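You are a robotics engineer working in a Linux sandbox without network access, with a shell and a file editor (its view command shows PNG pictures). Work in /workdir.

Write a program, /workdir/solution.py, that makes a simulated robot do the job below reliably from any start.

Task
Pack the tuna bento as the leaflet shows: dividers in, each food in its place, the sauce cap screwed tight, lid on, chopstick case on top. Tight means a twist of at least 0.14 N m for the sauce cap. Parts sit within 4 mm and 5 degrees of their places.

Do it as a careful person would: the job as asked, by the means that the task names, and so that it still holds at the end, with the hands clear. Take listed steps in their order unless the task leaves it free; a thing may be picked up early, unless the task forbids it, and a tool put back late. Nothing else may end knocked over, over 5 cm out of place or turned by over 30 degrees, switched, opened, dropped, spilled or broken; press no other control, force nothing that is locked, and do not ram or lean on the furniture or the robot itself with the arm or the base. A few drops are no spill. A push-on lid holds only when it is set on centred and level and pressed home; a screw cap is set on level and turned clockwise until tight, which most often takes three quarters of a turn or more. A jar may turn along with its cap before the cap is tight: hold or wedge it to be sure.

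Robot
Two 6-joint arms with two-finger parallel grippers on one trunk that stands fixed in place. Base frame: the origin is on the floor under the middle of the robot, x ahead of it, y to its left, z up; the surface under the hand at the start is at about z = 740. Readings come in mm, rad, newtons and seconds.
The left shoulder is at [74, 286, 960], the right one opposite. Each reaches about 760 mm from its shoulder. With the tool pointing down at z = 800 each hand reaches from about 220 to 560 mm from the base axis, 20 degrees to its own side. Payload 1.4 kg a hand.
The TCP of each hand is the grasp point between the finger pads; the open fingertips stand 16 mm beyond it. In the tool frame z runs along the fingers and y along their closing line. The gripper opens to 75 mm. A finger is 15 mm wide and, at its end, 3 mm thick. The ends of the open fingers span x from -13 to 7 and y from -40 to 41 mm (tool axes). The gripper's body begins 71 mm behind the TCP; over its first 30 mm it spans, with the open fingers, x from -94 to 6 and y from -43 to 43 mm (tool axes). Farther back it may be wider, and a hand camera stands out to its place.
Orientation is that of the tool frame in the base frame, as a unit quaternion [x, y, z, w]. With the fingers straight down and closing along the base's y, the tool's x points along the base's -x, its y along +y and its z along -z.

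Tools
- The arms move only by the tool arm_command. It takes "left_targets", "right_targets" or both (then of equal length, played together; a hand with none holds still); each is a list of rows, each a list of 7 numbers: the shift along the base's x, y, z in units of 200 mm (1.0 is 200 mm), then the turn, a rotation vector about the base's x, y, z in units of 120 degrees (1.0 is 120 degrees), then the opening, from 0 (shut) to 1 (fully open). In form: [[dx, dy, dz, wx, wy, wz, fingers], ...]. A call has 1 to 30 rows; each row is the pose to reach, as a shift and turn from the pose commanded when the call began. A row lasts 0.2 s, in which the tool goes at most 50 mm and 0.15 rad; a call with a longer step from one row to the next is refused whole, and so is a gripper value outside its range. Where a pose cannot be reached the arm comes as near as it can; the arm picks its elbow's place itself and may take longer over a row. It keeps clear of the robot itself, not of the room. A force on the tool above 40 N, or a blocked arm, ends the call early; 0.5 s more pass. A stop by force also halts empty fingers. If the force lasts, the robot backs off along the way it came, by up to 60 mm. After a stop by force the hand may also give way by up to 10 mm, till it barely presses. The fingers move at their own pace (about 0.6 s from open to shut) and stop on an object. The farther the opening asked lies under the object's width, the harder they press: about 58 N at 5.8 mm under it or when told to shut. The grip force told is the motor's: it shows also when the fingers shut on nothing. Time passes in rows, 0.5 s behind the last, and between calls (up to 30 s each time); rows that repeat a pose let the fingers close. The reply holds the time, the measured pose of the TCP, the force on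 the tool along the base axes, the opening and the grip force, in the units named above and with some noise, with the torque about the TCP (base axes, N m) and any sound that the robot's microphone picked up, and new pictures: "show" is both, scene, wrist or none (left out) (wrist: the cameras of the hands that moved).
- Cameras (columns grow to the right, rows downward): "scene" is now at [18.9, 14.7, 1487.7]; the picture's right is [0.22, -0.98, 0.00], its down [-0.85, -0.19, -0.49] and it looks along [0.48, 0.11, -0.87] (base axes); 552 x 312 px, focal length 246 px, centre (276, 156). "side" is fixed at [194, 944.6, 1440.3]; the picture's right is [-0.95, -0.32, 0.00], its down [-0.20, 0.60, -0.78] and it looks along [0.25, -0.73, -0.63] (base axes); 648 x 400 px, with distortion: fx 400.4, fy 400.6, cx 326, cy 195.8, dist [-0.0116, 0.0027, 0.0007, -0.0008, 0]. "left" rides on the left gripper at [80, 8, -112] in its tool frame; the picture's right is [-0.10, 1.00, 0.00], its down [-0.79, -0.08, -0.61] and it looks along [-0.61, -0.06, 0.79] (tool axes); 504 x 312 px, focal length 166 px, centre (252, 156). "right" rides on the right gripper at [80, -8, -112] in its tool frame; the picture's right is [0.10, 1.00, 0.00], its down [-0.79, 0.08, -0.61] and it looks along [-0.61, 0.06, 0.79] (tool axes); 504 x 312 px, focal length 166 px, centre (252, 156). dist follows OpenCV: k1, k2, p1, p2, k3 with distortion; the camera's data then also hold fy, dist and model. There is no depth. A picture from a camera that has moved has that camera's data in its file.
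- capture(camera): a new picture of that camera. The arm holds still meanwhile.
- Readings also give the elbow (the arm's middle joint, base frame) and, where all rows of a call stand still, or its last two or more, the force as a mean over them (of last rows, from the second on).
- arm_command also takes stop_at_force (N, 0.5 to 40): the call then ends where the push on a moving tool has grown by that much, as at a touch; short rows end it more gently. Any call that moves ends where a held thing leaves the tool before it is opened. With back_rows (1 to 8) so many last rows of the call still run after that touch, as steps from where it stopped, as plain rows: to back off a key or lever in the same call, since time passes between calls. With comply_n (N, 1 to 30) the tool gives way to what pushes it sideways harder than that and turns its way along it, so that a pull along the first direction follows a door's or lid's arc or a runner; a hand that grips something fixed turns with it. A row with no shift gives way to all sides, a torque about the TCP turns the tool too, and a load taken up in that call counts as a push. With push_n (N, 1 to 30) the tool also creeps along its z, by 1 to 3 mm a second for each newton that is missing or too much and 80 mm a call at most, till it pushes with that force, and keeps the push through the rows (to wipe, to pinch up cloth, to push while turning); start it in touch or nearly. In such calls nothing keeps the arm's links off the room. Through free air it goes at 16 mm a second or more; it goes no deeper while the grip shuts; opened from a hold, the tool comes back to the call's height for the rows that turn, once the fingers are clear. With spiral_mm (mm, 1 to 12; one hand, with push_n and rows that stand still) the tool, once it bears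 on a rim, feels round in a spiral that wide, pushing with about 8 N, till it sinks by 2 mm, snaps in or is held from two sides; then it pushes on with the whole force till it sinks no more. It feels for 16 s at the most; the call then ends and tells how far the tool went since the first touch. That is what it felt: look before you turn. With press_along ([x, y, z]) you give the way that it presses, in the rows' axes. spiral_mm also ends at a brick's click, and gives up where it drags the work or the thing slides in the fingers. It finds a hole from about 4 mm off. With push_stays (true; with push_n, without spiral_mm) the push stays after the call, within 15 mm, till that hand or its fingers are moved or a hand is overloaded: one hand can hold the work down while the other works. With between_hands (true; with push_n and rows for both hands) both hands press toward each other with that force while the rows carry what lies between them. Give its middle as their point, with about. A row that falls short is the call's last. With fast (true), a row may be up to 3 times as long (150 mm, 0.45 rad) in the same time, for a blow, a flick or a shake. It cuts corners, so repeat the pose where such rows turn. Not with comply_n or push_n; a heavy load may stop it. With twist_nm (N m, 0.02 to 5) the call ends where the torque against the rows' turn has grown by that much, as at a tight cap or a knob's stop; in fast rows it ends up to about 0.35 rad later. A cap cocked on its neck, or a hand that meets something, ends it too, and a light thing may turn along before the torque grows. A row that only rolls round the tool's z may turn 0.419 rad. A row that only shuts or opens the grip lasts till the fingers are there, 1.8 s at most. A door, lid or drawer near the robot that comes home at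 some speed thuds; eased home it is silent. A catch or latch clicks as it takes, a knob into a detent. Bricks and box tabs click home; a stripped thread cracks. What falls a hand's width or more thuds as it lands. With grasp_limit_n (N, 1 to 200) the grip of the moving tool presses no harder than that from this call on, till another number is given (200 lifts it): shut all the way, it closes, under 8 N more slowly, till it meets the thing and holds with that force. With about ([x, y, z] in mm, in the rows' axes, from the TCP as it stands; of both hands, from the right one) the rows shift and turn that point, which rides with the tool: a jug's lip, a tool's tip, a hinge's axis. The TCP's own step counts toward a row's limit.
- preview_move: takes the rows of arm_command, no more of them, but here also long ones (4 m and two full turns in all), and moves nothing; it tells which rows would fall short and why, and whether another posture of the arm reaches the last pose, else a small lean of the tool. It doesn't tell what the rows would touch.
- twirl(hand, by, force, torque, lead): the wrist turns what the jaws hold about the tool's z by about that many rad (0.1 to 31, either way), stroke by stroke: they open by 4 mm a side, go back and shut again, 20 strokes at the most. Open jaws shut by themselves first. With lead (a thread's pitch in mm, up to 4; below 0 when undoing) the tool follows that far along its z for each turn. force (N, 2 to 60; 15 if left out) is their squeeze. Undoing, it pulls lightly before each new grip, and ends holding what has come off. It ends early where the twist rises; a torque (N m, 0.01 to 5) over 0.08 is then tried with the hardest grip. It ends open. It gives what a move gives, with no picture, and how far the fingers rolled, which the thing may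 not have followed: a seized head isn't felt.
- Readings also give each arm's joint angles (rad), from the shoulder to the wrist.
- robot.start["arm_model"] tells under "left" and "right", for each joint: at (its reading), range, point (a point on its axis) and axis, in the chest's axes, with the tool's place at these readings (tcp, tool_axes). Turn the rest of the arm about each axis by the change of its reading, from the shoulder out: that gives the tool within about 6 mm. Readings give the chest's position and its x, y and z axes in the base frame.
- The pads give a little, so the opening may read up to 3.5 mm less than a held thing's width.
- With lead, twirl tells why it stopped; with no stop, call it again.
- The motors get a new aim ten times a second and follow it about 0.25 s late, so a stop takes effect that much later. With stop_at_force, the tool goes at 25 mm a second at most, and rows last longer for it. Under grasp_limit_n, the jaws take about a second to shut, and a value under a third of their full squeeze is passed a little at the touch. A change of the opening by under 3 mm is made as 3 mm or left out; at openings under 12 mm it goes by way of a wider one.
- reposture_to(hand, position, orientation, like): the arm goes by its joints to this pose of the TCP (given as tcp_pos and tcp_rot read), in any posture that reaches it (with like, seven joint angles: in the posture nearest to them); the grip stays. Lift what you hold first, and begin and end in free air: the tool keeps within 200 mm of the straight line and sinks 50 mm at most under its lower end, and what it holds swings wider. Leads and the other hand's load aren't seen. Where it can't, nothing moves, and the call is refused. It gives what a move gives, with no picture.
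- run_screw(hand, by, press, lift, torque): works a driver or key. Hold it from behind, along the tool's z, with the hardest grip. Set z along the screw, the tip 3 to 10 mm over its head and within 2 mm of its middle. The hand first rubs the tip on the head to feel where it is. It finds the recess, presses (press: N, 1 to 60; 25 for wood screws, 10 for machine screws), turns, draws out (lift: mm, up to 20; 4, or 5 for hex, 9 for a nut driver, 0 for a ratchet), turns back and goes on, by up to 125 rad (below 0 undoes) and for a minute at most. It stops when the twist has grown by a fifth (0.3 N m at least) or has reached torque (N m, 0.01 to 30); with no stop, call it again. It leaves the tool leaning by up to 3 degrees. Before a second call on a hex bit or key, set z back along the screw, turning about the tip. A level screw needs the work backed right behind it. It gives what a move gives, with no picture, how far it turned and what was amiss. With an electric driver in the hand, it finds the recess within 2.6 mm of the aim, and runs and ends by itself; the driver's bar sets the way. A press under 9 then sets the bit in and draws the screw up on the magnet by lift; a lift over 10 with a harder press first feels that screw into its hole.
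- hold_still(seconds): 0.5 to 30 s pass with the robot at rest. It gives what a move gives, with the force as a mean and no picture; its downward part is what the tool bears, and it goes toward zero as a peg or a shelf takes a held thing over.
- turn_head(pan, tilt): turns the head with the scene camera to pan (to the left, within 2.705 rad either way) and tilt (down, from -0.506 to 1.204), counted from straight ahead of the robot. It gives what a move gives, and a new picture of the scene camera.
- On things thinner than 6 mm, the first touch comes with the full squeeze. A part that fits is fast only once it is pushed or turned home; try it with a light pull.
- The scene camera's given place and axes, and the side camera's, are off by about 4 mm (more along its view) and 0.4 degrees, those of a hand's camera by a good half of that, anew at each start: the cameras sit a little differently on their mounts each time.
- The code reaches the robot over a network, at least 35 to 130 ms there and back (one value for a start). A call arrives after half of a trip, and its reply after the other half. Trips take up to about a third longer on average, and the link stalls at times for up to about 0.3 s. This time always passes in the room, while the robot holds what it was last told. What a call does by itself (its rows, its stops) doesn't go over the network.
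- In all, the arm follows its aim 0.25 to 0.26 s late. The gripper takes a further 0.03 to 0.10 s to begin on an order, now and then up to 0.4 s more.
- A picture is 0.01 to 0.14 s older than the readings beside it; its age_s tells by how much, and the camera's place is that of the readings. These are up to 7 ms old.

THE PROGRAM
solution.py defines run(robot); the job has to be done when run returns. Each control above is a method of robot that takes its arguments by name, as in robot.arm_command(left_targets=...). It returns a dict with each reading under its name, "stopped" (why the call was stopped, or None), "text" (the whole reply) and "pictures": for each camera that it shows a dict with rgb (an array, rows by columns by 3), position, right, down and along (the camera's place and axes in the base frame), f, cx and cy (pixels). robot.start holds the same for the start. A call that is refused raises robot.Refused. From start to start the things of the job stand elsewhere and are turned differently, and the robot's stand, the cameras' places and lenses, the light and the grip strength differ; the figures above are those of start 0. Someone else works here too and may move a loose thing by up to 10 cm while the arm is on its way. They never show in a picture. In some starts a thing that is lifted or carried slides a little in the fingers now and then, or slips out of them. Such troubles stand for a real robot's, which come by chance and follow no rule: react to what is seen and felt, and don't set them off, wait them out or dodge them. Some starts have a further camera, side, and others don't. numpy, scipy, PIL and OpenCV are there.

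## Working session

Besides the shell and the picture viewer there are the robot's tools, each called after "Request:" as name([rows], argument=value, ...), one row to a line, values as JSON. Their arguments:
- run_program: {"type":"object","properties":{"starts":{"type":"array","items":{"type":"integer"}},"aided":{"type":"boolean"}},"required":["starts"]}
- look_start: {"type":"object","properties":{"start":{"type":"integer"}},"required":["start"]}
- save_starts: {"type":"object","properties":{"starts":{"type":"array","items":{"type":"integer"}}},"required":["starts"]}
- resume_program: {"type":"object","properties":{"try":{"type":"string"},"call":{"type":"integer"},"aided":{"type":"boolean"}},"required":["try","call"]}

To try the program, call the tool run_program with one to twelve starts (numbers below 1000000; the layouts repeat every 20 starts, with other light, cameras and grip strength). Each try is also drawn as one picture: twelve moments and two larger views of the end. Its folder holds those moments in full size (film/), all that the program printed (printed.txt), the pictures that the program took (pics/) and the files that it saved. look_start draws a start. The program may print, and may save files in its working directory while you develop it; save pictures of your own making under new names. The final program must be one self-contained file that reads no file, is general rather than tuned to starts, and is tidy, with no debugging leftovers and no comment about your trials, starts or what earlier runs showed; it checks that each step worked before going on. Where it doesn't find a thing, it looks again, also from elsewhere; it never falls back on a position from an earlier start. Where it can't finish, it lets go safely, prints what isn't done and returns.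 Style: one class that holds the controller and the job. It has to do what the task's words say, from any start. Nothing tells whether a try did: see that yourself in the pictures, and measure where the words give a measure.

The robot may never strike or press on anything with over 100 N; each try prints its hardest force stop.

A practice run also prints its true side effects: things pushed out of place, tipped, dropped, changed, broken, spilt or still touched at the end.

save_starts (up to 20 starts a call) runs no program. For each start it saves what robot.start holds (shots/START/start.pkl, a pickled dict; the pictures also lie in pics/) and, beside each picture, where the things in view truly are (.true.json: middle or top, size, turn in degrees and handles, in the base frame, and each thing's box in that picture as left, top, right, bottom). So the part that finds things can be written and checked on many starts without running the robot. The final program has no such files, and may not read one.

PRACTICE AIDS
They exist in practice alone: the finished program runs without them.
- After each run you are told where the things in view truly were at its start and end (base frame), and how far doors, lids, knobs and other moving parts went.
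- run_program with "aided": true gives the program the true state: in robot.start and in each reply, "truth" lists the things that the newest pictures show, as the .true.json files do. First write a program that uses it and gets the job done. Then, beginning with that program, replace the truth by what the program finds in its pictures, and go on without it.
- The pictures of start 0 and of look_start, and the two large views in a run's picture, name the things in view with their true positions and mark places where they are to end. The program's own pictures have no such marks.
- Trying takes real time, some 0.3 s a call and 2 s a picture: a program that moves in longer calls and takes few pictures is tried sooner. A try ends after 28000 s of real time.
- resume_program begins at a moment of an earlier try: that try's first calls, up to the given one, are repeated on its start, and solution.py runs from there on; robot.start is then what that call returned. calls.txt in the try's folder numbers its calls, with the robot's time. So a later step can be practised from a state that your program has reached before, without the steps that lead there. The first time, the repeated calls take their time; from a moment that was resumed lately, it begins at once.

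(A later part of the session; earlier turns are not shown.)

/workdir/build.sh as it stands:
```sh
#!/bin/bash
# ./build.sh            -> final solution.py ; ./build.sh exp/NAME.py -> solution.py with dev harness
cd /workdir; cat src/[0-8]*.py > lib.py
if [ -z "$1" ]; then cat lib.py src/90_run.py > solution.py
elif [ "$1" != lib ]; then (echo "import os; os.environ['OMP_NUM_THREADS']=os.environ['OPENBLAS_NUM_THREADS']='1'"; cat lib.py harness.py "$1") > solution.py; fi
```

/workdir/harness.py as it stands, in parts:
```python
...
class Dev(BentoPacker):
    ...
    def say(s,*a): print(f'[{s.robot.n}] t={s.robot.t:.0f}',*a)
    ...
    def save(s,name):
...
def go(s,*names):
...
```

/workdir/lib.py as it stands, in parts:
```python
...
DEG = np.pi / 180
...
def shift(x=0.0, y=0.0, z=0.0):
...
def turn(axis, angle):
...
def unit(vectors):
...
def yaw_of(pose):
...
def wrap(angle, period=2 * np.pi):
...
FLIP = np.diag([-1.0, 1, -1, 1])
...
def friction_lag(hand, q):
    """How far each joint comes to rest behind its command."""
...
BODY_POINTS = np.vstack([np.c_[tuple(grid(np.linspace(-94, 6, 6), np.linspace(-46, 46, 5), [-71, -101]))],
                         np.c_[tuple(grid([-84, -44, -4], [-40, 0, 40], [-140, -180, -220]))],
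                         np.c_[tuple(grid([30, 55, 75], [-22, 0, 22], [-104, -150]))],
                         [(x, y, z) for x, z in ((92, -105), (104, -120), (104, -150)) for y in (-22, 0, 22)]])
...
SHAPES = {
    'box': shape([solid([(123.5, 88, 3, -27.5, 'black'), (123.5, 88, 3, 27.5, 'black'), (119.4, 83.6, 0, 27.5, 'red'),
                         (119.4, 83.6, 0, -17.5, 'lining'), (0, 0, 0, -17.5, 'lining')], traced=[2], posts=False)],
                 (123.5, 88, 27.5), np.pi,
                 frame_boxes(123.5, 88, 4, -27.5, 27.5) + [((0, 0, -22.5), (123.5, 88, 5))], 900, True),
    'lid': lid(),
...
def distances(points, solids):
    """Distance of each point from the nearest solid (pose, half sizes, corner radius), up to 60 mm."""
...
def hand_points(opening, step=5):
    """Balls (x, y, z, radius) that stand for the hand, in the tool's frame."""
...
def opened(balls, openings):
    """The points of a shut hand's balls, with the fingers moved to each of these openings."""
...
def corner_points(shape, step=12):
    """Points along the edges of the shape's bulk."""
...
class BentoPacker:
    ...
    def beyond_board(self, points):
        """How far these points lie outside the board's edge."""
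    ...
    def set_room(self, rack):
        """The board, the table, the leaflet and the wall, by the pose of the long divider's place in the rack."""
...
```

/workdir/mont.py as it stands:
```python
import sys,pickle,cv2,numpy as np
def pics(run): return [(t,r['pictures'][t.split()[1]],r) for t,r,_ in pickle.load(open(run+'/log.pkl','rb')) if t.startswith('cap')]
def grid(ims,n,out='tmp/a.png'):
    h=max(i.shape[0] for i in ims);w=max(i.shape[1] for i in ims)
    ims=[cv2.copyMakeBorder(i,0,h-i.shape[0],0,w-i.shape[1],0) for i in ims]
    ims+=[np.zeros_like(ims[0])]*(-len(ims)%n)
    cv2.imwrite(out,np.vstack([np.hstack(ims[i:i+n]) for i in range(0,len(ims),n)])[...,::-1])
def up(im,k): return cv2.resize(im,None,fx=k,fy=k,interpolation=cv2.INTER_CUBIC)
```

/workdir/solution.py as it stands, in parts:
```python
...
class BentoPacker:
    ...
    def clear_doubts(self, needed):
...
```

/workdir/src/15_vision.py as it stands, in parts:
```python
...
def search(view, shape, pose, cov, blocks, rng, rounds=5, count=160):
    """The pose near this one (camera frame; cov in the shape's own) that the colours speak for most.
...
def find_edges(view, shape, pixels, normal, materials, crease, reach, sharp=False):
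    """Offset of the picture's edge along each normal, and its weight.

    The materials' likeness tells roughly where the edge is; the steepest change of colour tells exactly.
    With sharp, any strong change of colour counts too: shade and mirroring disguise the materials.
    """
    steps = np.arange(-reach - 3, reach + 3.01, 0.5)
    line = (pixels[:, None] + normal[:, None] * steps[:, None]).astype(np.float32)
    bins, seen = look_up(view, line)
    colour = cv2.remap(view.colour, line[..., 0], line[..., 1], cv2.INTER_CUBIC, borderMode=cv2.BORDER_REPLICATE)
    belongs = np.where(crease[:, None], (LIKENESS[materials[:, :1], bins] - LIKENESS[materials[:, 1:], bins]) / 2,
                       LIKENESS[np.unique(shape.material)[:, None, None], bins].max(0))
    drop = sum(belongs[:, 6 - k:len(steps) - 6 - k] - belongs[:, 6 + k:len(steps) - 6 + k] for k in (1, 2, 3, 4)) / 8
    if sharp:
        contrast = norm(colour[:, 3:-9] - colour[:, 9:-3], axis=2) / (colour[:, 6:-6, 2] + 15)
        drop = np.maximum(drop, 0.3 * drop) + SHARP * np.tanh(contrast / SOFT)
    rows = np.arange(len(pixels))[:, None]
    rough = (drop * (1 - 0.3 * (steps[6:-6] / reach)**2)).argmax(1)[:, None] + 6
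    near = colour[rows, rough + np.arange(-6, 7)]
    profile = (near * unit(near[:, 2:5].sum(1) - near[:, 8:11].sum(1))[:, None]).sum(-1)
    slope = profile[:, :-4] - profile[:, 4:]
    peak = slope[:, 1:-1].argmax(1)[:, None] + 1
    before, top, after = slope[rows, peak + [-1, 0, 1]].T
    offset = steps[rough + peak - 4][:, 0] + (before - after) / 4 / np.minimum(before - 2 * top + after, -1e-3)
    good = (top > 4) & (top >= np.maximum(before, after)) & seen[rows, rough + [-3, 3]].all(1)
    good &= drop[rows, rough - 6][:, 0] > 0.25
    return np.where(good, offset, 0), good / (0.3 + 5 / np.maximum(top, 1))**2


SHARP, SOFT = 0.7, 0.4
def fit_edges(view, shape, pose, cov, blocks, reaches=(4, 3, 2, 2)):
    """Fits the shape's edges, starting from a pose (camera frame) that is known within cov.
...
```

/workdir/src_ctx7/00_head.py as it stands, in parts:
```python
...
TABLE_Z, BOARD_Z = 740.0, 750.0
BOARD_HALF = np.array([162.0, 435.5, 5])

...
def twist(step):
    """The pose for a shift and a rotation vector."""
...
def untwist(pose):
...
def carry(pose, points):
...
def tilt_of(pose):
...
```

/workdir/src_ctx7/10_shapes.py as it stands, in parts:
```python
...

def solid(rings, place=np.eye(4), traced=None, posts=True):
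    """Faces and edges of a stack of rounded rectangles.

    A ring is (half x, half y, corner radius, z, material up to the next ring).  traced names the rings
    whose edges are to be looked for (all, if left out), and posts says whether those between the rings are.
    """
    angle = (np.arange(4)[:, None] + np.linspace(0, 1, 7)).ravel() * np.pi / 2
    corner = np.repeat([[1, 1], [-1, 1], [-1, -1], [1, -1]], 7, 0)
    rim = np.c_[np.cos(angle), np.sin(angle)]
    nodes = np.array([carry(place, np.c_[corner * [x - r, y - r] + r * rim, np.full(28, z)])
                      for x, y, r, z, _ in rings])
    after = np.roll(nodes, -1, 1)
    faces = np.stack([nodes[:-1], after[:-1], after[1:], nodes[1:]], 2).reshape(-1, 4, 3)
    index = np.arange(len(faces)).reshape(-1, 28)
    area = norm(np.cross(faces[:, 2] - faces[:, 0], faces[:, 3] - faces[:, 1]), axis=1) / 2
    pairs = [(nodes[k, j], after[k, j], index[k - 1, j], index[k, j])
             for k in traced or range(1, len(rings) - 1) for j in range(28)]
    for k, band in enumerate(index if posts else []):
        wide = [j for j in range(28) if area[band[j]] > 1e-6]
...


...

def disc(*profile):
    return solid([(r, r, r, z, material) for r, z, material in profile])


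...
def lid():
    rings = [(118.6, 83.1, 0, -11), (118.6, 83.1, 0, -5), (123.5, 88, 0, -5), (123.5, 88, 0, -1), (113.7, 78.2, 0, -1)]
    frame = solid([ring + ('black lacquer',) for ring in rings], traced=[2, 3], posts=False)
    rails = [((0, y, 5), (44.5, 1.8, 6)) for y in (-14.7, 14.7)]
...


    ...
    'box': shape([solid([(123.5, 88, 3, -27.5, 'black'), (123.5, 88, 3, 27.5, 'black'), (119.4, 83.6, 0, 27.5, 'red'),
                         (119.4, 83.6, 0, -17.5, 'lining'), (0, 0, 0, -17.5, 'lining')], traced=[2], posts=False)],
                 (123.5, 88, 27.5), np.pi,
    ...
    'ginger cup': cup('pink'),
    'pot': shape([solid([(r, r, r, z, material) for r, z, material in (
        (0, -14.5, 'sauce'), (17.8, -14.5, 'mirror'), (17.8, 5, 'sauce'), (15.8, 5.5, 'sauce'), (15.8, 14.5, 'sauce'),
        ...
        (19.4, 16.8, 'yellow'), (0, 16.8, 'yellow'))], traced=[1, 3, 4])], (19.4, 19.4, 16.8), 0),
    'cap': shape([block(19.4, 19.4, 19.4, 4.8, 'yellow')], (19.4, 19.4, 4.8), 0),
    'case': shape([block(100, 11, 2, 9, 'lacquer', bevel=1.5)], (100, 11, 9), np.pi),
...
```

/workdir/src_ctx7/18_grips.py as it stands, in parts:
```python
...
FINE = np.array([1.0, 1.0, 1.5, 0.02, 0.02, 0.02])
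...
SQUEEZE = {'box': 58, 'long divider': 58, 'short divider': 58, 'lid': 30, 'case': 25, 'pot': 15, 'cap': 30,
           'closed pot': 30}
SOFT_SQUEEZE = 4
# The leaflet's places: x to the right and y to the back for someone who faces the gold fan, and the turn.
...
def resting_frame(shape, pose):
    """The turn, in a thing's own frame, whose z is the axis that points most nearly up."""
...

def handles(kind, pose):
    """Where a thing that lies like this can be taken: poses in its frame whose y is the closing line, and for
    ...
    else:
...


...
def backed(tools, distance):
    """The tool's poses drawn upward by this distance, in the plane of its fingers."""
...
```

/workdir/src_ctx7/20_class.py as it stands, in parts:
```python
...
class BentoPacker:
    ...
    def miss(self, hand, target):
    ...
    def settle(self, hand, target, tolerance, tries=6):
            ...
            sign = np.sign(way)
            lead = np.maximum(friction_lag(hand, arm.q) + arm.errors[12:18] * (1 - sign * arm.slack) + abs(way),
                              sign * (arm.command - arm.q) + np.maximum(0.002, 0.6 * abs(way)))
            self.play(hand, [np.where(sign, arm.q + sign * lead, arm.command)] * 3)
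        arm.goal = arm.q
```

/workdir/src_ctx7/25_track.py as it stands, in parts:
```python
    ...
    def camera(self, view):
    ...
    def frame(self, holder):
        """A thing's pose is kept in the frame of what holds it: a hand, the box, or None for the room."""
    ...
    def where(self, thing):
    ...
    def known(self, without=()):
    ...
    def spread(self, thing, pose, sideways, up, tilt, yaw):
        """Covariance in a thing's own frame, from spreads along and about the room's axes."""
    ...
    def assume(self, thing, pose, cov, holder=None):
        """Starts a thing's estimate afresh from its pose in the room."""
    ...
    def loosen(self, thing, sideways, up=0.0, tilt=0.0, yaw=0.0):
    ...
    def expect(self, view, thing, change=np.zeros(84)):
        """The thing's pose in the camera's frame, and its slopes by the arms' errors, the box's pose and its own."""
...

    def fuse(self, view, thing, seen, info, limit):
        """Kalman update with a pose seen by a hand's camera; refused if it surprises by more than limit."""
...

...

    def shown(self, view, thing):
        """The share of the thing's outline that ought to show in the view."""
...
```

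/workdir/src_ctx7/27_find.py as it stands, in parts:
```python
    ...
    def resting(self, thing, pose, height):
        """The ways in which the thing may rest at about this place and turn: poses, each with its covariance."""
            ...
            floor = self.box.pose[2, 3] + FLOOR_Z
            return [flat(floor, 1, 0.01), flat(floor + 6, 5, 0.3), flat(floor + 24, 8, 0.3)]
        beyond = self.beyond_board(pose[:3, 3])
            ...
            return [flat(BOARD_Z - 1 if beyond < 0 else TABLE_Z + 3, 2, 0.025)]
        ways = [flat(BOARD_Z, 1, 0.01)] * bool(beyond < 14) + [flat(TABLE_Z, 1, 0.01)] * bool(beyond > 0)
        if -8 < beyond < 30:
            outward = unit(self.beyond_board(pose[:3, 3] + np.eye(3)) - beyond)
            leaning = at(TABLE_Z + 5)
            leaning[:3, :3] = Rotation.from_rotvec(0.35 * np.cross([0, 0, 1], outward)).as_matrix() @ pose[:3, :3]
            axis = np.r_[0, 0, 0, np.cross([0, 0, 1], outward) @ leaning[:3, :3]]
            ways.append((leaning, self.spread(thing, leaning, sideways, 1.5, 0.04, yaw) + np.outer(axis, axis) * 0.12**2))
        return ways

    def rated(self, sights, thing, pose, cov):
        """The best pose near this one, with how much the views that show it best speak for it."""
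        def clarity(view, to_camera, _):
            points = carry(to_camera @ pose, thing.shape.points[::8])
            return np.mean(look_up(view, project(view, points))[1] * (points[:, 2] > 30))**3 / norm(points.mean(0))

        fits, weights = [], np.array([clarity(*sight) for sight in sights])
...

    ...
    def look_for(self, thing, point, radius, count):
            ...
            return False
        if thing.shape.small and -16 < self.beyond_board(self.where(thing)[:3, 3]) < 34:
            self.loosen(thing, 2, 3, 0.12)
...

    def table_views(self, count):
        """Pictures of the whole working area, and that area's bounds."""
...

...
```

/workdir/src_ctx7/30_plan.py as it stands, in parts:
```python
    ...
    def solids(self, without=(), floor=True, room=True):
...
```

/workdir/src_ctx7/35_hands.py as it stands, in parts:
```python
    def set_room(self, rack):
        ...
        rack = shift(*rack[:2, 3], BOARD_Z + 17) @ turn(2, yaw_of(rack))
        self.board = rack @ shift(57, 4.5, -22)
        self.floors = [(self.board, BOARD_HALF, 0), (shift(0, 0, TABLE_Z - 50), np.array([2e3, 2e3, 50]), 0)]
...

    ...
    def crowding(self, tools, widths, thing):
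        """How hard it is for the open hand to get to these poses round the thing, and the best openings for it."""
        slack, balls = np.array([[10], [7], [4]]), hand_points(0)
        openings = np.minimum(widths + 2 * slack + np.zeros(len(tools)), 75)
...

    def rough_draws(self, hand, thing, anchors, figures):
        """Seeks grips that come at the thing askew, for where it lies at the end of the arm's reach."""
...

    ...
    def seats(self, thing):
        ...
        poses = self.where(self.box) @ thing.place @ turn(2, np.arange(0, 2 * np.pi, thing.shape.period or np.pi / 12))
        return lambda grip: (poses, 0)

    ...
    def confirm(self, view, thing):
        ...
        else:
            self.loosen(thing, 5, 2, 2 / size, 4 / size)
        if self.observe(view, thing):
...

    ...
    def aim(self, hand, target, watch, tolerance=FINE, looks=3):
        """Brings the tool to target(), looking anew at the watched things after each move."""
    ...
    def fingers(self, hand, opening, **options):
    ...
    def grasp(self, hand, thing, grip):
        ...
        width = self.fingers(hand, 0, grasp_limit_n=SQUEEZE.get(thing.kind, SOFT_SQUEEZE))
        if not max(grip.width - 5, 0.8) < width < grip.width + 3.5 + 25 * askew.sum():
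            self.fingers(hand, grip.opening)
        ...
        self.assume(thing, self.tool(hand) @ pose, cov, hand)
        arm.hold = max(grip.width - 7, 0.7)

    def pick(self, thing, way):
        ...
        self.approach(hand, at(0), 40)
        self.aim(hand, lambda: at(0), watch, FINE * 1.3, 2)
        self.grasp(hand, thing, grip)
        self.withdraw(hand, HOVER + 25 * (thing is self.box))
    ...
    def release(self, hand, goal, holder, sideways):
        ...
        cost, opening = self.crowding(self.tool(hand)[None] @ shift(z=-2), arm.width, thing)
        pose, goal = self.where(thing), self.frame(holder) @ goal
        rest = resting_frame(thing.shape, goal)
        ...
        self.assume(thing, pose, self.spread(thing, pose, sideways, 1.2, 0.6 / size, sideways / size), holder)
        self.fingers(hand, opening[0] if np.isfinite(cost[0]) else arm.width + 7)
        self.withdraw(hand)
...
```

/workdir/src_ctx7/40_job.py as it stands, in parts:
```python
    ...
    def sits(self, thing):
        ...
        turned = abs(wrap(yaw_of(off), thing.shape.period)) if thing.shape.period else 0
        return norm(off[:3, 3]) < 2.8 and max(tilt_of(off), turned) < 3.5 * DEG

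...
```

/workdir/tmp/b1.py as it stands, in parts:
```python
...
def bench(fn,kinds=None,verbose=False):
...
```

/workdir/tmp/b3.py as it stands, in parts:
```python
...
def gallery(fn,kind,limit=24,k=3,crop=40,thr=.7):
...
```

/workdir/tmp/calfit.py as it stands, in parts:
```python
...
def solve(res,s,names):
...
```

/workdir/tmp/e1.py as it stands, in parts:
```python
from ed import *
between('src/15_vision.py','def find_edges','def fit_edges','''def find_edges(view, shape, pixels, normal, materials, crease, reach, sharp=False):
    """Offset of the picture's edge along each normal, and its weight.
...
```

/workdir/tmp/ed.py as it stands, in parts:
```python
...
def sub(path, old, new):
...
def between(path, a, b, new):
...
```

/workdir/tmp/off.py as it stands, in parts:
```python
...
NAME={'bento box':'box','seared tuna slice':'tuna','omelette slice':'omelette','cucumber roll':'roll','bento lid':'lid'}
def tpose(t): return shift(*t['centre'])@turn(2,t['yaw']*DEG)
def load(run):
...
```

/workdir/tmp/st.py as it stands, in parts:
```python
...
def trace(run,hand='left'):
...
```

View /workdir/tmp/a.png

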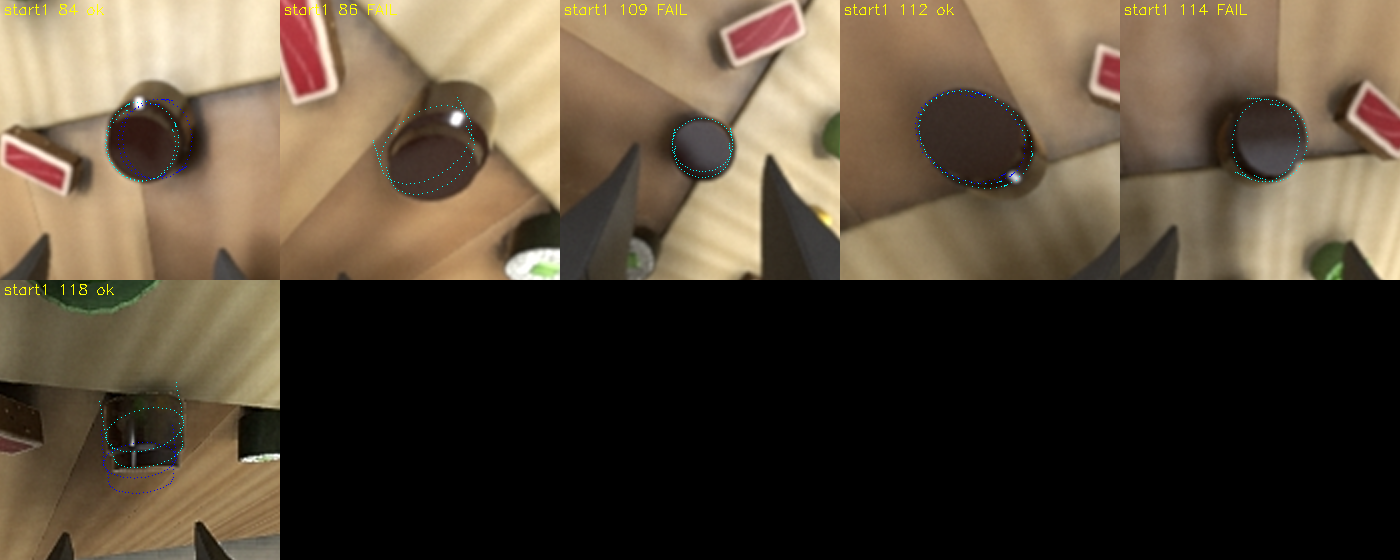

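```bash
cd /workdir; cat > tmp/l1.py <<'E'
from off import *
T=pickle.load(open('tmp/truths.pkl','rb'))
s=BentoPacker.__new__(BentoPacker); rows=[]
for n in range(20):
    L=T[n]; d=[t for t in L if t['name']=='long divider'][0]; P=tpose(d); s.set_room(shift(*P[:3,3])@turn(2,wrap(yaw_of(P)-np.pi/2,np.pi)))
    for t in L:
        k=NAME.get(t['name'],t['name'])
        if k not in SHAPES or not SHAPES[k].small: continue
        P=tpose(t); b=s.beyond_board(P[:3,3])
        if b<-8 or b>45: continue
        out=unit(s.beyond_board(P[:3,3]+np.eye(3))-b); c=corner_points(SHAPES[k])@P[:3,:3].T; reach=(c@out).max()
        rows.append((b-0,f"{n:2d} {k:10s} beyond {b:5.1f} reach {reach:4.1f} z {t['centre'][2]-SHAPES[k].half[2]:.0f} tilt {t['tilt']:3.0f} model {np.degrees(np.arcsin(min(10/(1.5*reach),.6))):.0f}"))
R=[r[1] for r in sorted(rows)]
for a,b in zip(R[:len(R)//2+1],R[len(R)//2+1:]+['','']): print(a,'  |',b)
E
python tmp/l1.py
```

```text
 3 roll       beyond  -8.0 reach 15.8 z 750 tilt   0 model 25   |  7 bean cup   beyond  24.6 reach 17.2 z 745 tilt  22 model 23
17 tuna       beyond  -8.0 reach 24.1 z 750 tilt   0 model 16   |  5 rice ball  beyond  25.0 reach 28.1 z 746 tilt  20 model 14
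10 ginger cup beyond  -4.4 reach 17.5 z 750 tilt   0 model 22   |  1 tuna       beyond  26.0 reach 21.8 z 745 tilt  16 model 18
17 roll       beyond  -3.0 reach 15.9 z 750 tilt   0 model 25   |  0 bean cup   beyond  27.0 reach 17.2 z 744 tilt  20 model 23
 3 rice ball  beyond   0.0 reach 27.1 z 750 tilt   0 model 14   |  1 rice ball  beyond  27.0 reach 18.7 z 740 tilt   0 model 21
16 rice ball  beyond   0.0 reach 28.6 z 750 tilt   0 model 14   |  2 roll       beyond  27.0 reach 15.9 z 744 tilt  20 model 25
 7 ginger cup beyond   3.7 reach 17.5 z 750 tilt   0 model 22   |  2 roll       beyond  27.0 reach 16.0 z 744 tilt  21 model 25
14 rice ball  beyond   6.0 reach 23.6 z 750 tilt   0 model 16   |  4 rice ball  beyond  27.0 reach 25.9 z 746 tilt  18 model 15
10 roll       beyond   7.9 reach 15.8 z 746 tilt  32 model 25   | 15 ginger cup beyond  27.0 reach 17.4 z 744 tilt  21 model 23
 0 roll       beyond   8.0 reach 15.7 z 746 tilt  30 model 25   | 16 rice ball  beyond  27.0 reach 28.5 z 746 tilt  15 model 14
17 ginger cup beyond   8.0 reach 17.5 z 750 tilt   0 model 22   |  6 rice ball  beyond  27.4 reach 28.1 z 746 tilt  17 model 14
16 tuna       beyond  10.0 reach 11.4 z 743 tilt  90 model 36   | 10 rice ball  beyond  27.9 reach 17.1 z 740 tilt   0 model 23
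12 roll       beyond  13.0 reach 16.0 z 745 tilt  23 model 25   | 17 rice ball  beyond  31.0 reach 24.5 z 744 tilt  15 model 16
16 bean cup   beyond  13.0 reach 17.4 z 745 tilt  23 model 23   |  0 rice ball  beyond  33.0 reach 22.5 z 740 tilt   0 model 17
 4 roll       beyond  14.0 reach 16.0 z 745 tilt  22 model 25   | 13 rice ball  beyond  34.0 reach 17.5 z 740 tilt  90 model 22
19 rice ball  beyond  15.0 reach 28.5 z 748 tilt  27 model 14   |  3 rice ball  beyond  35.0 reach 19.4 z 740 tilt  90 model 20
18 roll       beyond  16.0 reach 15.9 z 744 tilt  19 model 25   |  9 rice ball  beyond  35.0 reach 20.2 z 740 tilt  90 model 19
 8 ginger cup beyond  17.0 reach 17.3 z 744 tilt  18 model 23   |  7 rice ball  beyond  35.3 reach 21.8 z 740 tilt  90 model 18
 6 roll       beyond  17.0 reach 16.0 z 743 tilt  90 model 25   | 19 rice ball  beyond  37.0 reach 22.5 z 740 tilt  90 model 17
 5 roll       beyond  20.0 reach 16.0 z 746 tilt  29 model 25   |  0 rice ball  beyond  38.0 reach 25.9 z 740 tilt  90 model 15
 8 tuna       beyond  21.0 reach 21.2 z 746 tilt  20 model 18   |  6 rice ball  beyond  38.5 reach 28.0 z 740 tilt   0 model 14
13 ginger cup beyond  22.0 reach 17.5 z 745 tilt  26 model 22   |  4 rice ball  beyond  39.0 reach 28.5 z 740 tilt   0 model 14
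15 roll       beyond  22.0 reach 16.0 z 745 tilt  26 model 25   |  8 rice ball  beyond  39.0 reach 26.1 z 740 tilt   0 model 15
14 ginger cup beyond  22.4 reach 17.2 z 745 tilt  25 model 23   | 13 rice ball  beyond  40.0 reach 26.9 z 740 tilt   0 model 14
 1 roll       beyond  23.0 reach 15.8 z 745 tilt  24 model 25   |  9 rice ball  beyond  41.0 reach 28.1 z 740 tilt   0 model 14
12 rice ball  beyond  23.0 reach 28.1 z 746 tilt  18 model 14   |  8 rice ball  beyond  42.0 reach 19.8 z 740 tilt   0 model 20
14 rice ball  beyond  23.4 reach 27.3 z 746 tilt  20 model 14   | 17 rice ball  beyond  42.0 reach 21.2 z 740 tilt   0 model 18
 2 rice ball  beyond  24.0 reach 15.9 z 740 tilt   0 model 25   | 18 rice ball  beyond  43.0 reach 26.1 z 740 tilt   0 model 15
 5 ginger cup beyond  24.0 reach 17.4 z 745 tilt  23 model 22   | 11 rice ball  beyond  45.0 reach 22.8 z 740 tilt  90 model 17
 9 bean cup   beyond  24.0 reach 17.3 z 745 tilt  24 model 23   | 
12 rice ball  beyond  24.0 reach 17.1 z 740 tilt   0 model 23   | 
```

```bash
cd /workdir; cat > tmp/l2.py <<'E'
from off import *
T=pickle.load(open('tmp/truths.pkl','rb'))
s=BentoPacker.__new__(BentoPacker); rows=[]
for n in range(20):
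    L=T[n]; d=[t for t in L if t['name']=='long divider'][0]; P=tpose(d); s.set_room(shift(*P[:3,3])@turn(2,wrap(yaw_of(P)-np.pi/2,np.pi)))
    for t in L:
        k=NAME.get(t['name'],t['name'])
        if k not in ('roll','ginger cup','bean cup','tuna') or not 5<t['tilt']<60: continue
        P=tpose(t); b=s.beyond_board(P[:3,3]); out=unit(s.beyond_board(P[:3,3]+np.eye(3))-b); sh=SHAPES[k]
        r=(corner_points(sh)@P[:3,:3].T@out).max()-1.2*('cup' in k); th=t['tilt']*DEG; true=(10/np.sin(th)-r)*np.cos(th)+sh.half[2]*np.sin(th)
        rows.append((tuple(out.round()),n,k,'edge further by %.1f'%(b-true),(inv(s.board)@P)[:2,3].round(),'board yaw %.1f'%(yaw_of(s.board)/DEG),s.board[:2,3].round()))
for r in sorted(rows,key=lambda r:r[:2]): print(np.array(r[0][:2]),*r[1:])
E
python tmp/l2.py
```

```text
[-1.  0.] 0 roll edge further by -1.7 [-170. -402.] board yaw 0.0 [450.  74.]
[-1.  0.] 4 roll edge further by -0.4 [-176. -130.] board yaw 0.0 [400.  24.]
[-1.  0.] 8 ginger cup edge further by -2.5 [-179. -116.] board yaw 0.0 [500. 124.]
[-1.  0.] 10 roll edge further by -1.1 [-170. -127.] board yaw -1.0 [555.  57.]
[-1.  0.] 12 roll edge further by -0.6 [-175.  -54.] board yaw 0.0 [500. 124.]
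[-1.  0.] 16 bean cup edge further by -0.7 [-175. -240.] board yaw 0.0 [400.  24.]
[-1.  0.] 18 roll edge further by -1.9 [-178. -186.] board yaw 0.0 [450. 174.]
[ 0. -1.] 0 bean cup edge further by 10.1 [ 125. -462.] board yaw 0.0 [450.  74.]
[ 0. -1.] 1 roll edge further by 10.1 [  60. -458.] board yaw 0.0 [400. 174.]
[ 0. -1.] 1 tuna edge further by 9.9 [ -94. -462.] board yaw 0.0 [400. 174.]
[ 0. -1.] 2 roll edge further by 11.6 [-112. -462.] board yaw 0.0 [400.  24.]
[ 0. -1.] 2 roll edge further by 10.4 [  19. -462.] board yaw 0.0 [400.  24.]
[ 0. -1.] 5 roll edge further by 10.1 [ 145. -456.] board yaw 0.0 [500.  74.]
[ 0. -1.] 5 ginger cup edge further by 10.3 [ -63. -460.] board yaw 0.0 [500.  74.]
[ 0. -1.] 7 bean cup edge further by 9.8 [ 145. -460.] board yaw 1.0 [443. 226.]
[ 0. -1.] 8 tuna edge further by 10.7 [ -56. -456.] board yaw 0.0 [500. 124.]
[ 0. -1.] 9 bean cup edge further by 11.0 [ 157. -460.] board yaw 0.0 [500.  24.]
[ 0. -1.] 13 ginger cup edge further by 10.4 [  27. -458.] board yaw 0.0 [400.  24.]
[-0. -1.] 14 ginger cup edge further by 10.0 [ -76. -458.] board yaw -1.0 [395.  33.]
[ 0. -1.] 15 roll edge further by 10.6 [ 149. -458.] board yaw 0.0 [500. 174.]
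[ 0. -1.] 15 ginger cup edge further by 11.4 [  -5. -462.] board yaw 0.0 [500. 174.]
```

```bash
cd /workdir; cat > tmp/e2.py <<'E'
from ed import *
sub('src/00_head.py','[162.0, 435.5, 5]','[161.4, 441, 5]')
sub('src/30_plan.py','rack @ shift(57, 4.5, -22)','rack @ shift(57.6, 0, -22)')
sub('src/15_vision.py','SHARP * np.tanh(contrast / SOFT)','0.7 * np.tanh(contrast / 0.4)')
sub('src/15_vision.py','SHARP, SOFT = 0.7, 0.4\n','')
# pot: the shoulder's far side is hidden by the neck
sub('src/10_shapes.py','''def solid(rings, place=np.eye(4), traced=None, posts=True):''','''def solid(rings, place=np.eye(4), traced=None, posts=slice(None)):''')
sub('src/10_shapes.py','''whose edges are to be looked for (all, if left out), and posts says whether those between the rings are.''','''whose edges are to be looked for, and posts the bands between them whose upright edges are; all, if left out.''')
sub('src/10_shapes.py','for k, band in enumerate(index if posts else []):','for k, band in list(enumerate(index))[posts]:')
sub('src/10_shapes.py','traced=[2, 3], posts=False)','traced=[2, 3], posts=slice(0))')
sub('src/10_shapes.py','traced=[2], posts=False)],','traced=[2], posts=slice(0))],')
sub('src/10_shapes.py','''def disc(*profile):
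    return solid([(r, r, r, z, material) for r, z, material in profile])''','''def disc(*profile, **edges):
    return solid([(r, r, r, z, material) for r, z, material in profile], **edges)''')
between('src/10_shapes.py',"    'pot': shape(","    'cap': shape","""    'pot': shape([disc((0, -14.5, 'mirror'), (17.8, -14.5, 'mirror'), (17.8, 5, 'mirror'), (15.8, 14.5, 'mirror'),
                       posts=slice(2)),
                  disc((15.8, 8, 'mirror'), (15.8, 14.5, 'sauce'), (0, 14.5, 'sauce'))], (18, 18, 14.5), 0),
    'closed pot': shape([disc((0, -16.8, 'mirror'), (17.8, -16.8, 'mirror'), (17.8, 7.2, 'yellow'), (19.4, 7.2, 'yellow'),
                              (19.4, 16.8, 'yellow'), (0, 16.8, 'yellow'), traced=[1, 3, 4])], (19.4, 19.4, 16.8), 0),
""")
# observation
between('src/25_track.py','    def fuse(','    def shown(','''    def fuse(self, view, thing, seen, info):
        """Kalman update with a pose seen by a hand's camera.  Returns how unlikely it was, or None if it is refused."""
        rows = np.r_[:78, thing.rows]
        noise = np.diag(np.square([0.15] * 3 + [0.04 if thing.shape.small else 0.2 / thing.shape.half.max()] * 3))
        ray = inv(seen)[:3, 3]
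        noise[:3, :3] += np.outer(ray, ray) * 0.05**2 * thing.shape.small
        change = np.zeros(len(self.cov))
        for _ in range(3):
            expected, slopes = self.expect(view, thing, change[rows])
            news = untwist(inv(expected) @ seen) + slopes @ change[rows]
            shared = self.cov[:, rows] @ slopes.T
            narrowing = np.eye(6) + info @ (1.01 * slopes @ shared[rows] + noise)
            trust = np.linalg.solve(narrowing, info)
            change = shared @ trust @ news
        if news @ trust @ news > 35:
            return None
        self.cov = self.cov - shared @ trust @ shared.T
        self.cov = (self.cov + self.cov.T) / 2
        for arm in self.arms.values():
            arm.errors = arm.errors + change[arm.rows]
        for other in self.known():
            other.pose = other.pose @ twist(change[other.rows])
        return news @ trust @ news + np.linalg.slogdet(narrowing)[1]

    def observe(self, view, thing):
        """Looks for the thing where it is expected and takes in what the view shows.

        Returns how well the view bears the estimate out, or 0 if the thing isn't there.
        """
        rows, shape = np.r_[:78, thing.rows], thing.shape
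        pose, slopes = self.expect(view, thing)
        cov = slopes @ self.cov[np.ix_(rows, rows)] @ slopes.T
        blocks = self.blocks(self.camera(view), [thing])
        if thing.holder == view.hand and self.arms[view.hand].width > 18:
            view = SimpleNamespace(**{**vars(view), 'free': np.ones_like(view.free)})
        blur = np.sqrt(np.trace(cov[:3, :3]) + np.trace(cov[3:, 3:]) * shape.half.max()**2)
        start, _, share = search(view, shape, pose, cov, blocks, self.rng, int(np.clip(2 * np.log(blur), 0, 7)))
        if blur > 8:
            cov = cov * (8 / blur)**2 + np.diag(np.square([1.5] * 3 + [0.015] * 3))
        starts = [(start, (3, 2, 2) if shape.small or blur < 4 else (8, 5, 3, 2, 2))] + [(pose, (5, 3, 2, 2))] * shape.small
        seen, info, found = max((fit_edges(view, shape, each, 4 * cov, blocks, reaches) for each, reaches in starts),
                                key=lambda fit: fit[2])
        self.stats = share, found, start, seen
        if found < (0.55 if share < 0.2 else 0.4 if shape.small else 0.3):
            return 0
        surprise = self.fuse(view, thing, seen, info)
        return 0 if surprise is None else found * np.exp(-surprise / 70)

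    def choose(self, views, thing, ways):
        """Keeps that one of the ways (pose, covariance) for the thing which the views bear out best, if any."""
        def snapshot():
            return self.cov.copy(), [each.pose for each in self.things], [arm.errors for arm in self.arms.values()]

        def restore(cov, poses, errors):
            self.cov = cov.copy()
            for each, pose in zip(self.things, poses):
                each.pose = pose
            for arm, values in zip(self.arms.values(), errors):
                arm.errors = values

        trials = [(0, snapshot())]
        for pose, cov in ways:
            self.assume(thing, pose, cov, thing.holder)
            trials.append((sum(self.observe(view, thing) for view in views), snapshot()))
            restore(*trials[0][1])
        merit, state = max(trials, key=lambda trial: trial[0])
        restore(*state)
        return merit > 0

''')
sub('src/18_grips.py','def handles(kind, pose):','''def levelled(shape, pose):
    """The pose set level on the side that is lowest, with the middle at z = 0, and the middle's height over that side."""
    rest = resting_frame(shape, pose)
    level = shift(*pose[:2, 3]) @ turn(2, yaw_of(pose @ rest)) @ inv(rest)
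    return level, abs(level[2, :3]) @ shape.half if shape.period else shape.half[2 * int(abs(level[2, 2]) > 0.5)]


def handles(kind, pose):''')
between('src/27_find.py',"        ways = [flat(BOARD_Z, 1, 0.01)] * bool(beyond < 14)","    def rated(","""        outward = unit(self.beyond_board(pose[:3, 3] + np.eye(3)) - beyond)
        reach = (corner_points(thing.shape) @ pose[:3, :3].T @ outward).max()
        ways = [flat(BOARD_Z, 0.7, 0.01)] * bool(beyond < 8) + [flat(TABLE_Z, 0.7, 0.01)] * bool(beyond > reach - 8)
        if -2 < beyond < reach + 16:
            edge, axis = pose[:3, 3] - beyond * outward, np.cross([0, 0, 1], outward)
            leaning, steeper = (shift(*edge[:2], BOARD_Z) @ twist(np.r_[0, 0, 0, np.arcsin(min(10 / span, 0.8)) * axis])
                                @ shift(*(span - reach) * outward - pose[:3, 3] + [0, 0, height]) @ pose
                                for span in (1.45 * reach, 1.15 * reach))
            step = untwist(inv(leaning) @ steeper)
            ways.append((leaning, self.spread(thing, leaning, sideways, 1, 0.02, yaw) + np.outer(step, step)))
        return ways

""")
between('src/27_find.py',"        if thing.shape.small and -16 < self.beyond_board","    def table_views","""        ways = self.resting(thing, *levelled(thing.shape, self.where(thing)))
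        thing.doubtful, self.examined = not self.choose(views, thing, ways), thing
        return not thing.doubtful

""")
sub('src/27_find.py',"return [flat(floor, 1, 0.01), flat(floor + 6, 5, 0.3), flat(floor + 24, 8, 0.3)]","return [flat(floor, 0.5, 0.01), flat(floor + 6, 5, 0.3), flat(floor + 24, 8, 0.3)]")
# settle: the lead is bounded
sub('src/20_class.py','''            lead = np.maximum(friction_lag(hand, arm.q) + arm.errors[12:18] * (1 - sign * arm.slack) + abs(way),
                              sign * (arm.command - arm.q) + np.maximum(0.002, 0.6 * abs(way)))
''','''            lag = friction_lag(hand, arm.q)
            lead = np.clip(sign * (arm.command - arm.q) + np.maximum(0.002, 0.6 * abs(way)),
                           lag + arm.errors[12:18] * (1 - sign * arm.slack) + abs(way), 1.4 * lag + 0.012 + abs(way))
''')
# crowding
between('src/35_hands.py','        slack, balls = np.array([[10]','    def rough_draws','''        slack, balls = np.array([[1.5], [4], [7], [10]]), hand_points(0)
        openings = np.minimum(widths + 2 * slack + np.zeros(len(tools)), 75)
        ways = backed(tools, np.array([0, 8, 20, 36])[:, None, None])
        gaps = (distances(carry(ways, opened(balls, openings)), self.solids([thing])) - balls[:, 3]).min(0)
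        costs = 0.3 * (5 - gaps.min(-1)).clip(0) + 0.12 * (15 - gaps[..., -len(BODY_POINTS):].min(-1)).clip(0)
        costs = np.where(np.minimum.accumulate(gaps.min(-1)) > 0.5, costs + 0.08 * (10 - slack), np.inf)[1:]
        return costs.min(0), openings[1 + costs.argmin(0), np.arange(len(tools))]

''')
sub('src/35_hands.py','        return lambda grip: (poses, 0)','        return lambda grip: (poses, 8 * max(tilt_of(inv(grip.held) @ FLIP) - 0.3, 0))'.replace('inv(grip.held) @ FLIP','grip.held @ FLIP'))
sub('src/35_hands.py','            self.loosen(thing, 5, 2, 2 / size, 4 / size)','            self.loosen(thing, 5, *(0, 0) if thing.shape.small else (2, 2 / size), 4 / size)')
sub('src/35_hands.py','if not max(grip.width - 5, 0.8) < width','give = 5 if thing.kind in SQUEEZE else 9\n        if not max(grip.width - give, 0.8) < width')
sub('src/35_hands.py','arm.hold = max(grip.width - 7, 0.7)','arm.hold = max(0.55 * grip.width if grip.width > 10 else 0, 0.7)')
between('src/35_hands.py','        pose, goal = self.where(thing), self.frame(holder) @ goal','        self.fingers(hand, opening[0]','''        goal, size = self.frame(holder) @ goal, thing.shape.half.max()
        level, height = levelled(thing.shape, goal)
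        pose = shift(*self.where(thing)[:2, 3], carry(goal, corner_points(thing.shape))[:, 2].min() + height)
        pose = pose @ turn(2, yaw_of(self.where(thing) @ inv(goal))) @ shift(*-level[:3, 3]) @ level
        self.assume(thing, pose, self.spread(thing, pose, sideways, 0.5, min(0.6 / size, 0.01), sideways / size), holder)
        thing.tumbled = True
''')
sub('src/35_hands.py','''        self.aim(hand, lambda: at(0), watch, FINE * 1.3, 2)
''','''        self.aim(hand, lambda: at(0), watch, FINE * 1.3, 1)
        if norm(self.miss(hand, at(0))[:3]) > 6:
            thing.doubtful = True
            raise RuntimeError(f'the fingers do not get round the {thing.kind}')
''')
sub('src/40_job.py','norm(off[:3, 3]) < 2.8 and','norm(off[:2, 3]) < 2.7 and abs(off[2, 3]) < 2.5 and')
sub('src/18_grips.py','SOFT_SQUEEZE = 4','SOFT_SQUEEZE = 3.5')
E
cd tmp; python e2.py; cd ..; ./build.sh lib; cat > tmp/b4.py <<'E'
from b3 import *
bench(new,['pot']); gallery(new,'pot')
E
python tmp/b4.py; sed -n 1,200p mock.py | head -70
```

```text
pot         n 103 ok 0.88 spread med 0.18 p90 2.33 share 0.47 found 0.61 fp near 0.30 far 0.02
35
"""kinematic mock: python mock.py START...  (runs solution.py with vision stubbed)"""
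import os,sys,pickle,json,time; os.environ['OMP_NUM_THREADS']=os.environ['OPENBLAS_NUM_THREADS']='1'
sys.path.insert(0,'/workdir'); os.makedirs('/workdir/tmp/mock',exist_ok=True); os.chdir('/workdir/tmp/mock')
import solution as S; from solution import *
class Mock:
    class Refused(Exception): pass
    def __init__(s,n):
        s.start=pickle.load(open(f'/workdir/shots/{n}/start.pkl','rb')); s.t=0; s.n=n
        s.start['truth']=pickle.load(open('/workdir/tmp/truths.pkl','rb'))[n]
        p=S.BentoPacker(SimpleNamespace(start=s.start)); s.cmd={h:a.q.copy() for h,a in p.arms.items()}; s.q={h:q.copy() for h,q in s.cmd.items()}; s.w={h:75. for h in SIDE}; s.want=0
    def reply(s):
        r=dict(t=s.t,stopped=None,pictures={})
        for h,q in s.q.items():
            k=SIDE[h]; r[h+'_joint angles']=[-k*q[0],q[1],0,q[2],q[3],k*q[4]+np.pi/2,k*q[5]]; r[h+'_tcp_pos']=forward(h,q)[:3,3]; r[h+'_width']=s.w[h]; r[h+'_ft_force']=[0,0,0]; r[h+'_torque']=[0,0,0]
        return r
    def reposture_to(s,hand,position,orientation):
        T=shift(*position); T[:3,:3]=Rotation.from_quat(orientation).as_matrix(); s.cmd[hand]=inverse(hand,T); s.t+=.8; return s.reply()
    def arm_command(s,**kw):
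        for h in SIDE:
            rows=np.array(kw.get(h+'_targets',[]))
            if len(rows):
                T0=forward(h,s.cmd[h]); prev=T0; s.t+=.2*len(rows)+.6
                for r in rows:
                    T=twist(np.r_[0,0,0,r[3:6]*120*DEG])@T0; T[:3,3]=T0[:3,3]+r[:3]*200; d=untwist(inv(prev)@T); prev=T
                    assert norm(d[:3])<=50 and norm(d[3:])<=.15,d
                    q=s.cmd[h]=inverse(h,T); lag=friction_lag(h,q); s.q[h]=np.clip(s.q[h],q-lag,q+lag)
                    assert joint_margin(q)>-.03,('out of reach',h,q)
                s.w[h]=r[6]*75 or s.want
        return s.reply()
    def capture(s,camera): s.t+=.3; return dict(pictures={camera:None})
    def turn_head(s,**k): return s.reply()
    def twirl(s,**k): return s.reply()
    def hold_still(s,**k): return s.reply()
S.MOCK=True
S.Dev.view_of=lambda s,c,p:SimpleNamespace(hand=c,q=s.arms[c].q,slack=s.arms[c].slack,n=0)
S.Dev.observe=lambda s,v,t,*a,**k:True
S.Dev.shown=lambda s,v,t:0
def look_for(s,thing,*a): thing.doubtful=False; return True
S.Dev.look_for=look_for
_f=S.Dev.face_fan
S.Dev.face_fan=lambda s:True
_g=S.Dev.grasp
def grasp(s,hand,thing,grip): s.robot._r.want=min(grip.width,37 if 'closed' in thing.kind else 99); return _g(s,hand,thing,grip)
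S.Dev.grasp=grasp
def survey(s):
    n=s.robot._r.n; arms=s.arms; s.load(f'/workdir/runs/{"023" if n<10 else "024"}_start{n}/survey.state'); s.arms=arms
    for a in arms.values(): a.margin=15
    for h in SIDE: s.arms[h].errors[:]=0
    T=s.robot.start['truth']; off=s.dividers[0].pose[:3,3]-[t for t in T if t['name']=='long divider'][0]['centre']; off[2]=0
    for th in s.things[1:3]+s.things[6:]:
        if th.pose is None: th.pose=shift(430,-300,767.8)@turn(1,np.pi/2)
        th.pose=shift(*-off)@th.pose; th.tumbled=False
    keep={id(t):t.pose for t in s.things}; s.from_truth(); s.set_room(s.dividers[0].pose@turn(2,np.pi/2))
    s.pot.pose=shift(*s.pot.pose[:2,3],767.8 if n in(11,18) else 764.5)@turn(1,np.pi/2*(n in(11,18)))
    for th in s.things[6:17]:
        t=min(s.truth(th.kind),key=lambda t:norm(t['centre']-th.pose[:3,3])); b=s.beyond_board(th.pose[:3,3]); out=unit(s.beyond_board(th.pose[:3,3]+np.eye(3))-b)
        if t['tilt']==90 and th.kind=='rice ball': continue
        if t['tilt']==90 and th.kind=='tuna': th.pose=th.pose@turn(1,np.pi/2)
        elif t['tilt']: th.pose[:3,:3]=Rotation.from_rotvec(t['tilt']*DEG*np.cross([0,0,1],out)).as_matrix()@th.pose[:3,:3]
    for h in SIDE: s.park(h)
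S.Dev.survey=survey
if __name__=='__main__':
    for n in sys.argv[1:]:
        t0=time.time(); m=Mock(int(n)); print('== start',n); S.run(m); print(f'   sim {m.t:.0f} s, cpu {time.time()-t0:.0f} s')Traceback (most recent call last):
  File "/workdir/tmp/e2.py", line 3, in <module>
    sub('src/30_plan.py','rack @ shift(57, 4.5, -22)','rack @ shift(57.6, 0, -22)')
    ~~~^^^^^^^^^^^^^^^^^^^^^^^^^^^^^^^^^^^^^^^^^^^^^^^^^^^^^^^^^^^^^^^^^^^^^^^^^^^^
  File "/workdir/tmp/ed.py", line 3, in sub
    s=open(path).read(); assert old in s, (path, old[:60]); open(path,'w').write(s.replace(old,new,1))
                                ^^^^^^^^
AssertionError: ('src/30_plan.py', 'rack @ shift(57, 4.5, -22)')
```

```bash
cd /workdir; grep -n "def set_room" src/*.py; sed -i "2d; s#sub('src/30_plan.py','rack @#sub('src/35_hands.py','rack @#" tmp/e2.py; cd tmp; python e2.py; cd ..; ./build.sh lib; python tmp/b4.py
```

```text
src/35_hands.py:2:    def set_room(self, rack):
pot         n 103 ok 0.88 spread med 0.28 p90 2.07 share 0.45 found 0.62 fp near 0.31 far 0.01
41
```

```bash
cd /workdir; cat > exp/k1.py <<'E'
def experiment(s):
    s.quiet=True; go(s,'survey'); s.say('survey:',[e for e in map(s.error,s.things) if e])
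    s.pot.doubtful=True; s.clear_doubts([]); s.save('doubts')
    out='errors: '+str([e for e in map(s.error,s.things) if e])+' doubtful: '+str([t.kind for t in s.things if t.doubtful])
    P=s.where(s.pot) if s.pot.pose is not None else np.eye(4)
    print(out,'pot',P[:3,3],'beyond %.0f tilt %.0f'%(s.beyond_board(P[:3,3]),tilt_of(P)/DEG),file=sys.__stdout__); s.say(out)
E
./build.sh exp/k1.py; python -c "import ast;ast.parse(open('solution.py').read())"; grep -n "def observe" -A6 harness.py | head -3
```

```text
35:    def observe(s,view,thing,*a,**k):
36-        rows=np.r_[:78,thing.rows]; M0,J=s.expect(view,thing); cov=J@s.cov[np.ix_(rows,rows)]@J.T; blocks=s.blocks(s.camera(view),[thing])
37-        ok=super().observe(view,thing,*a,**k); M1,_=s.expect(view,thing)
```

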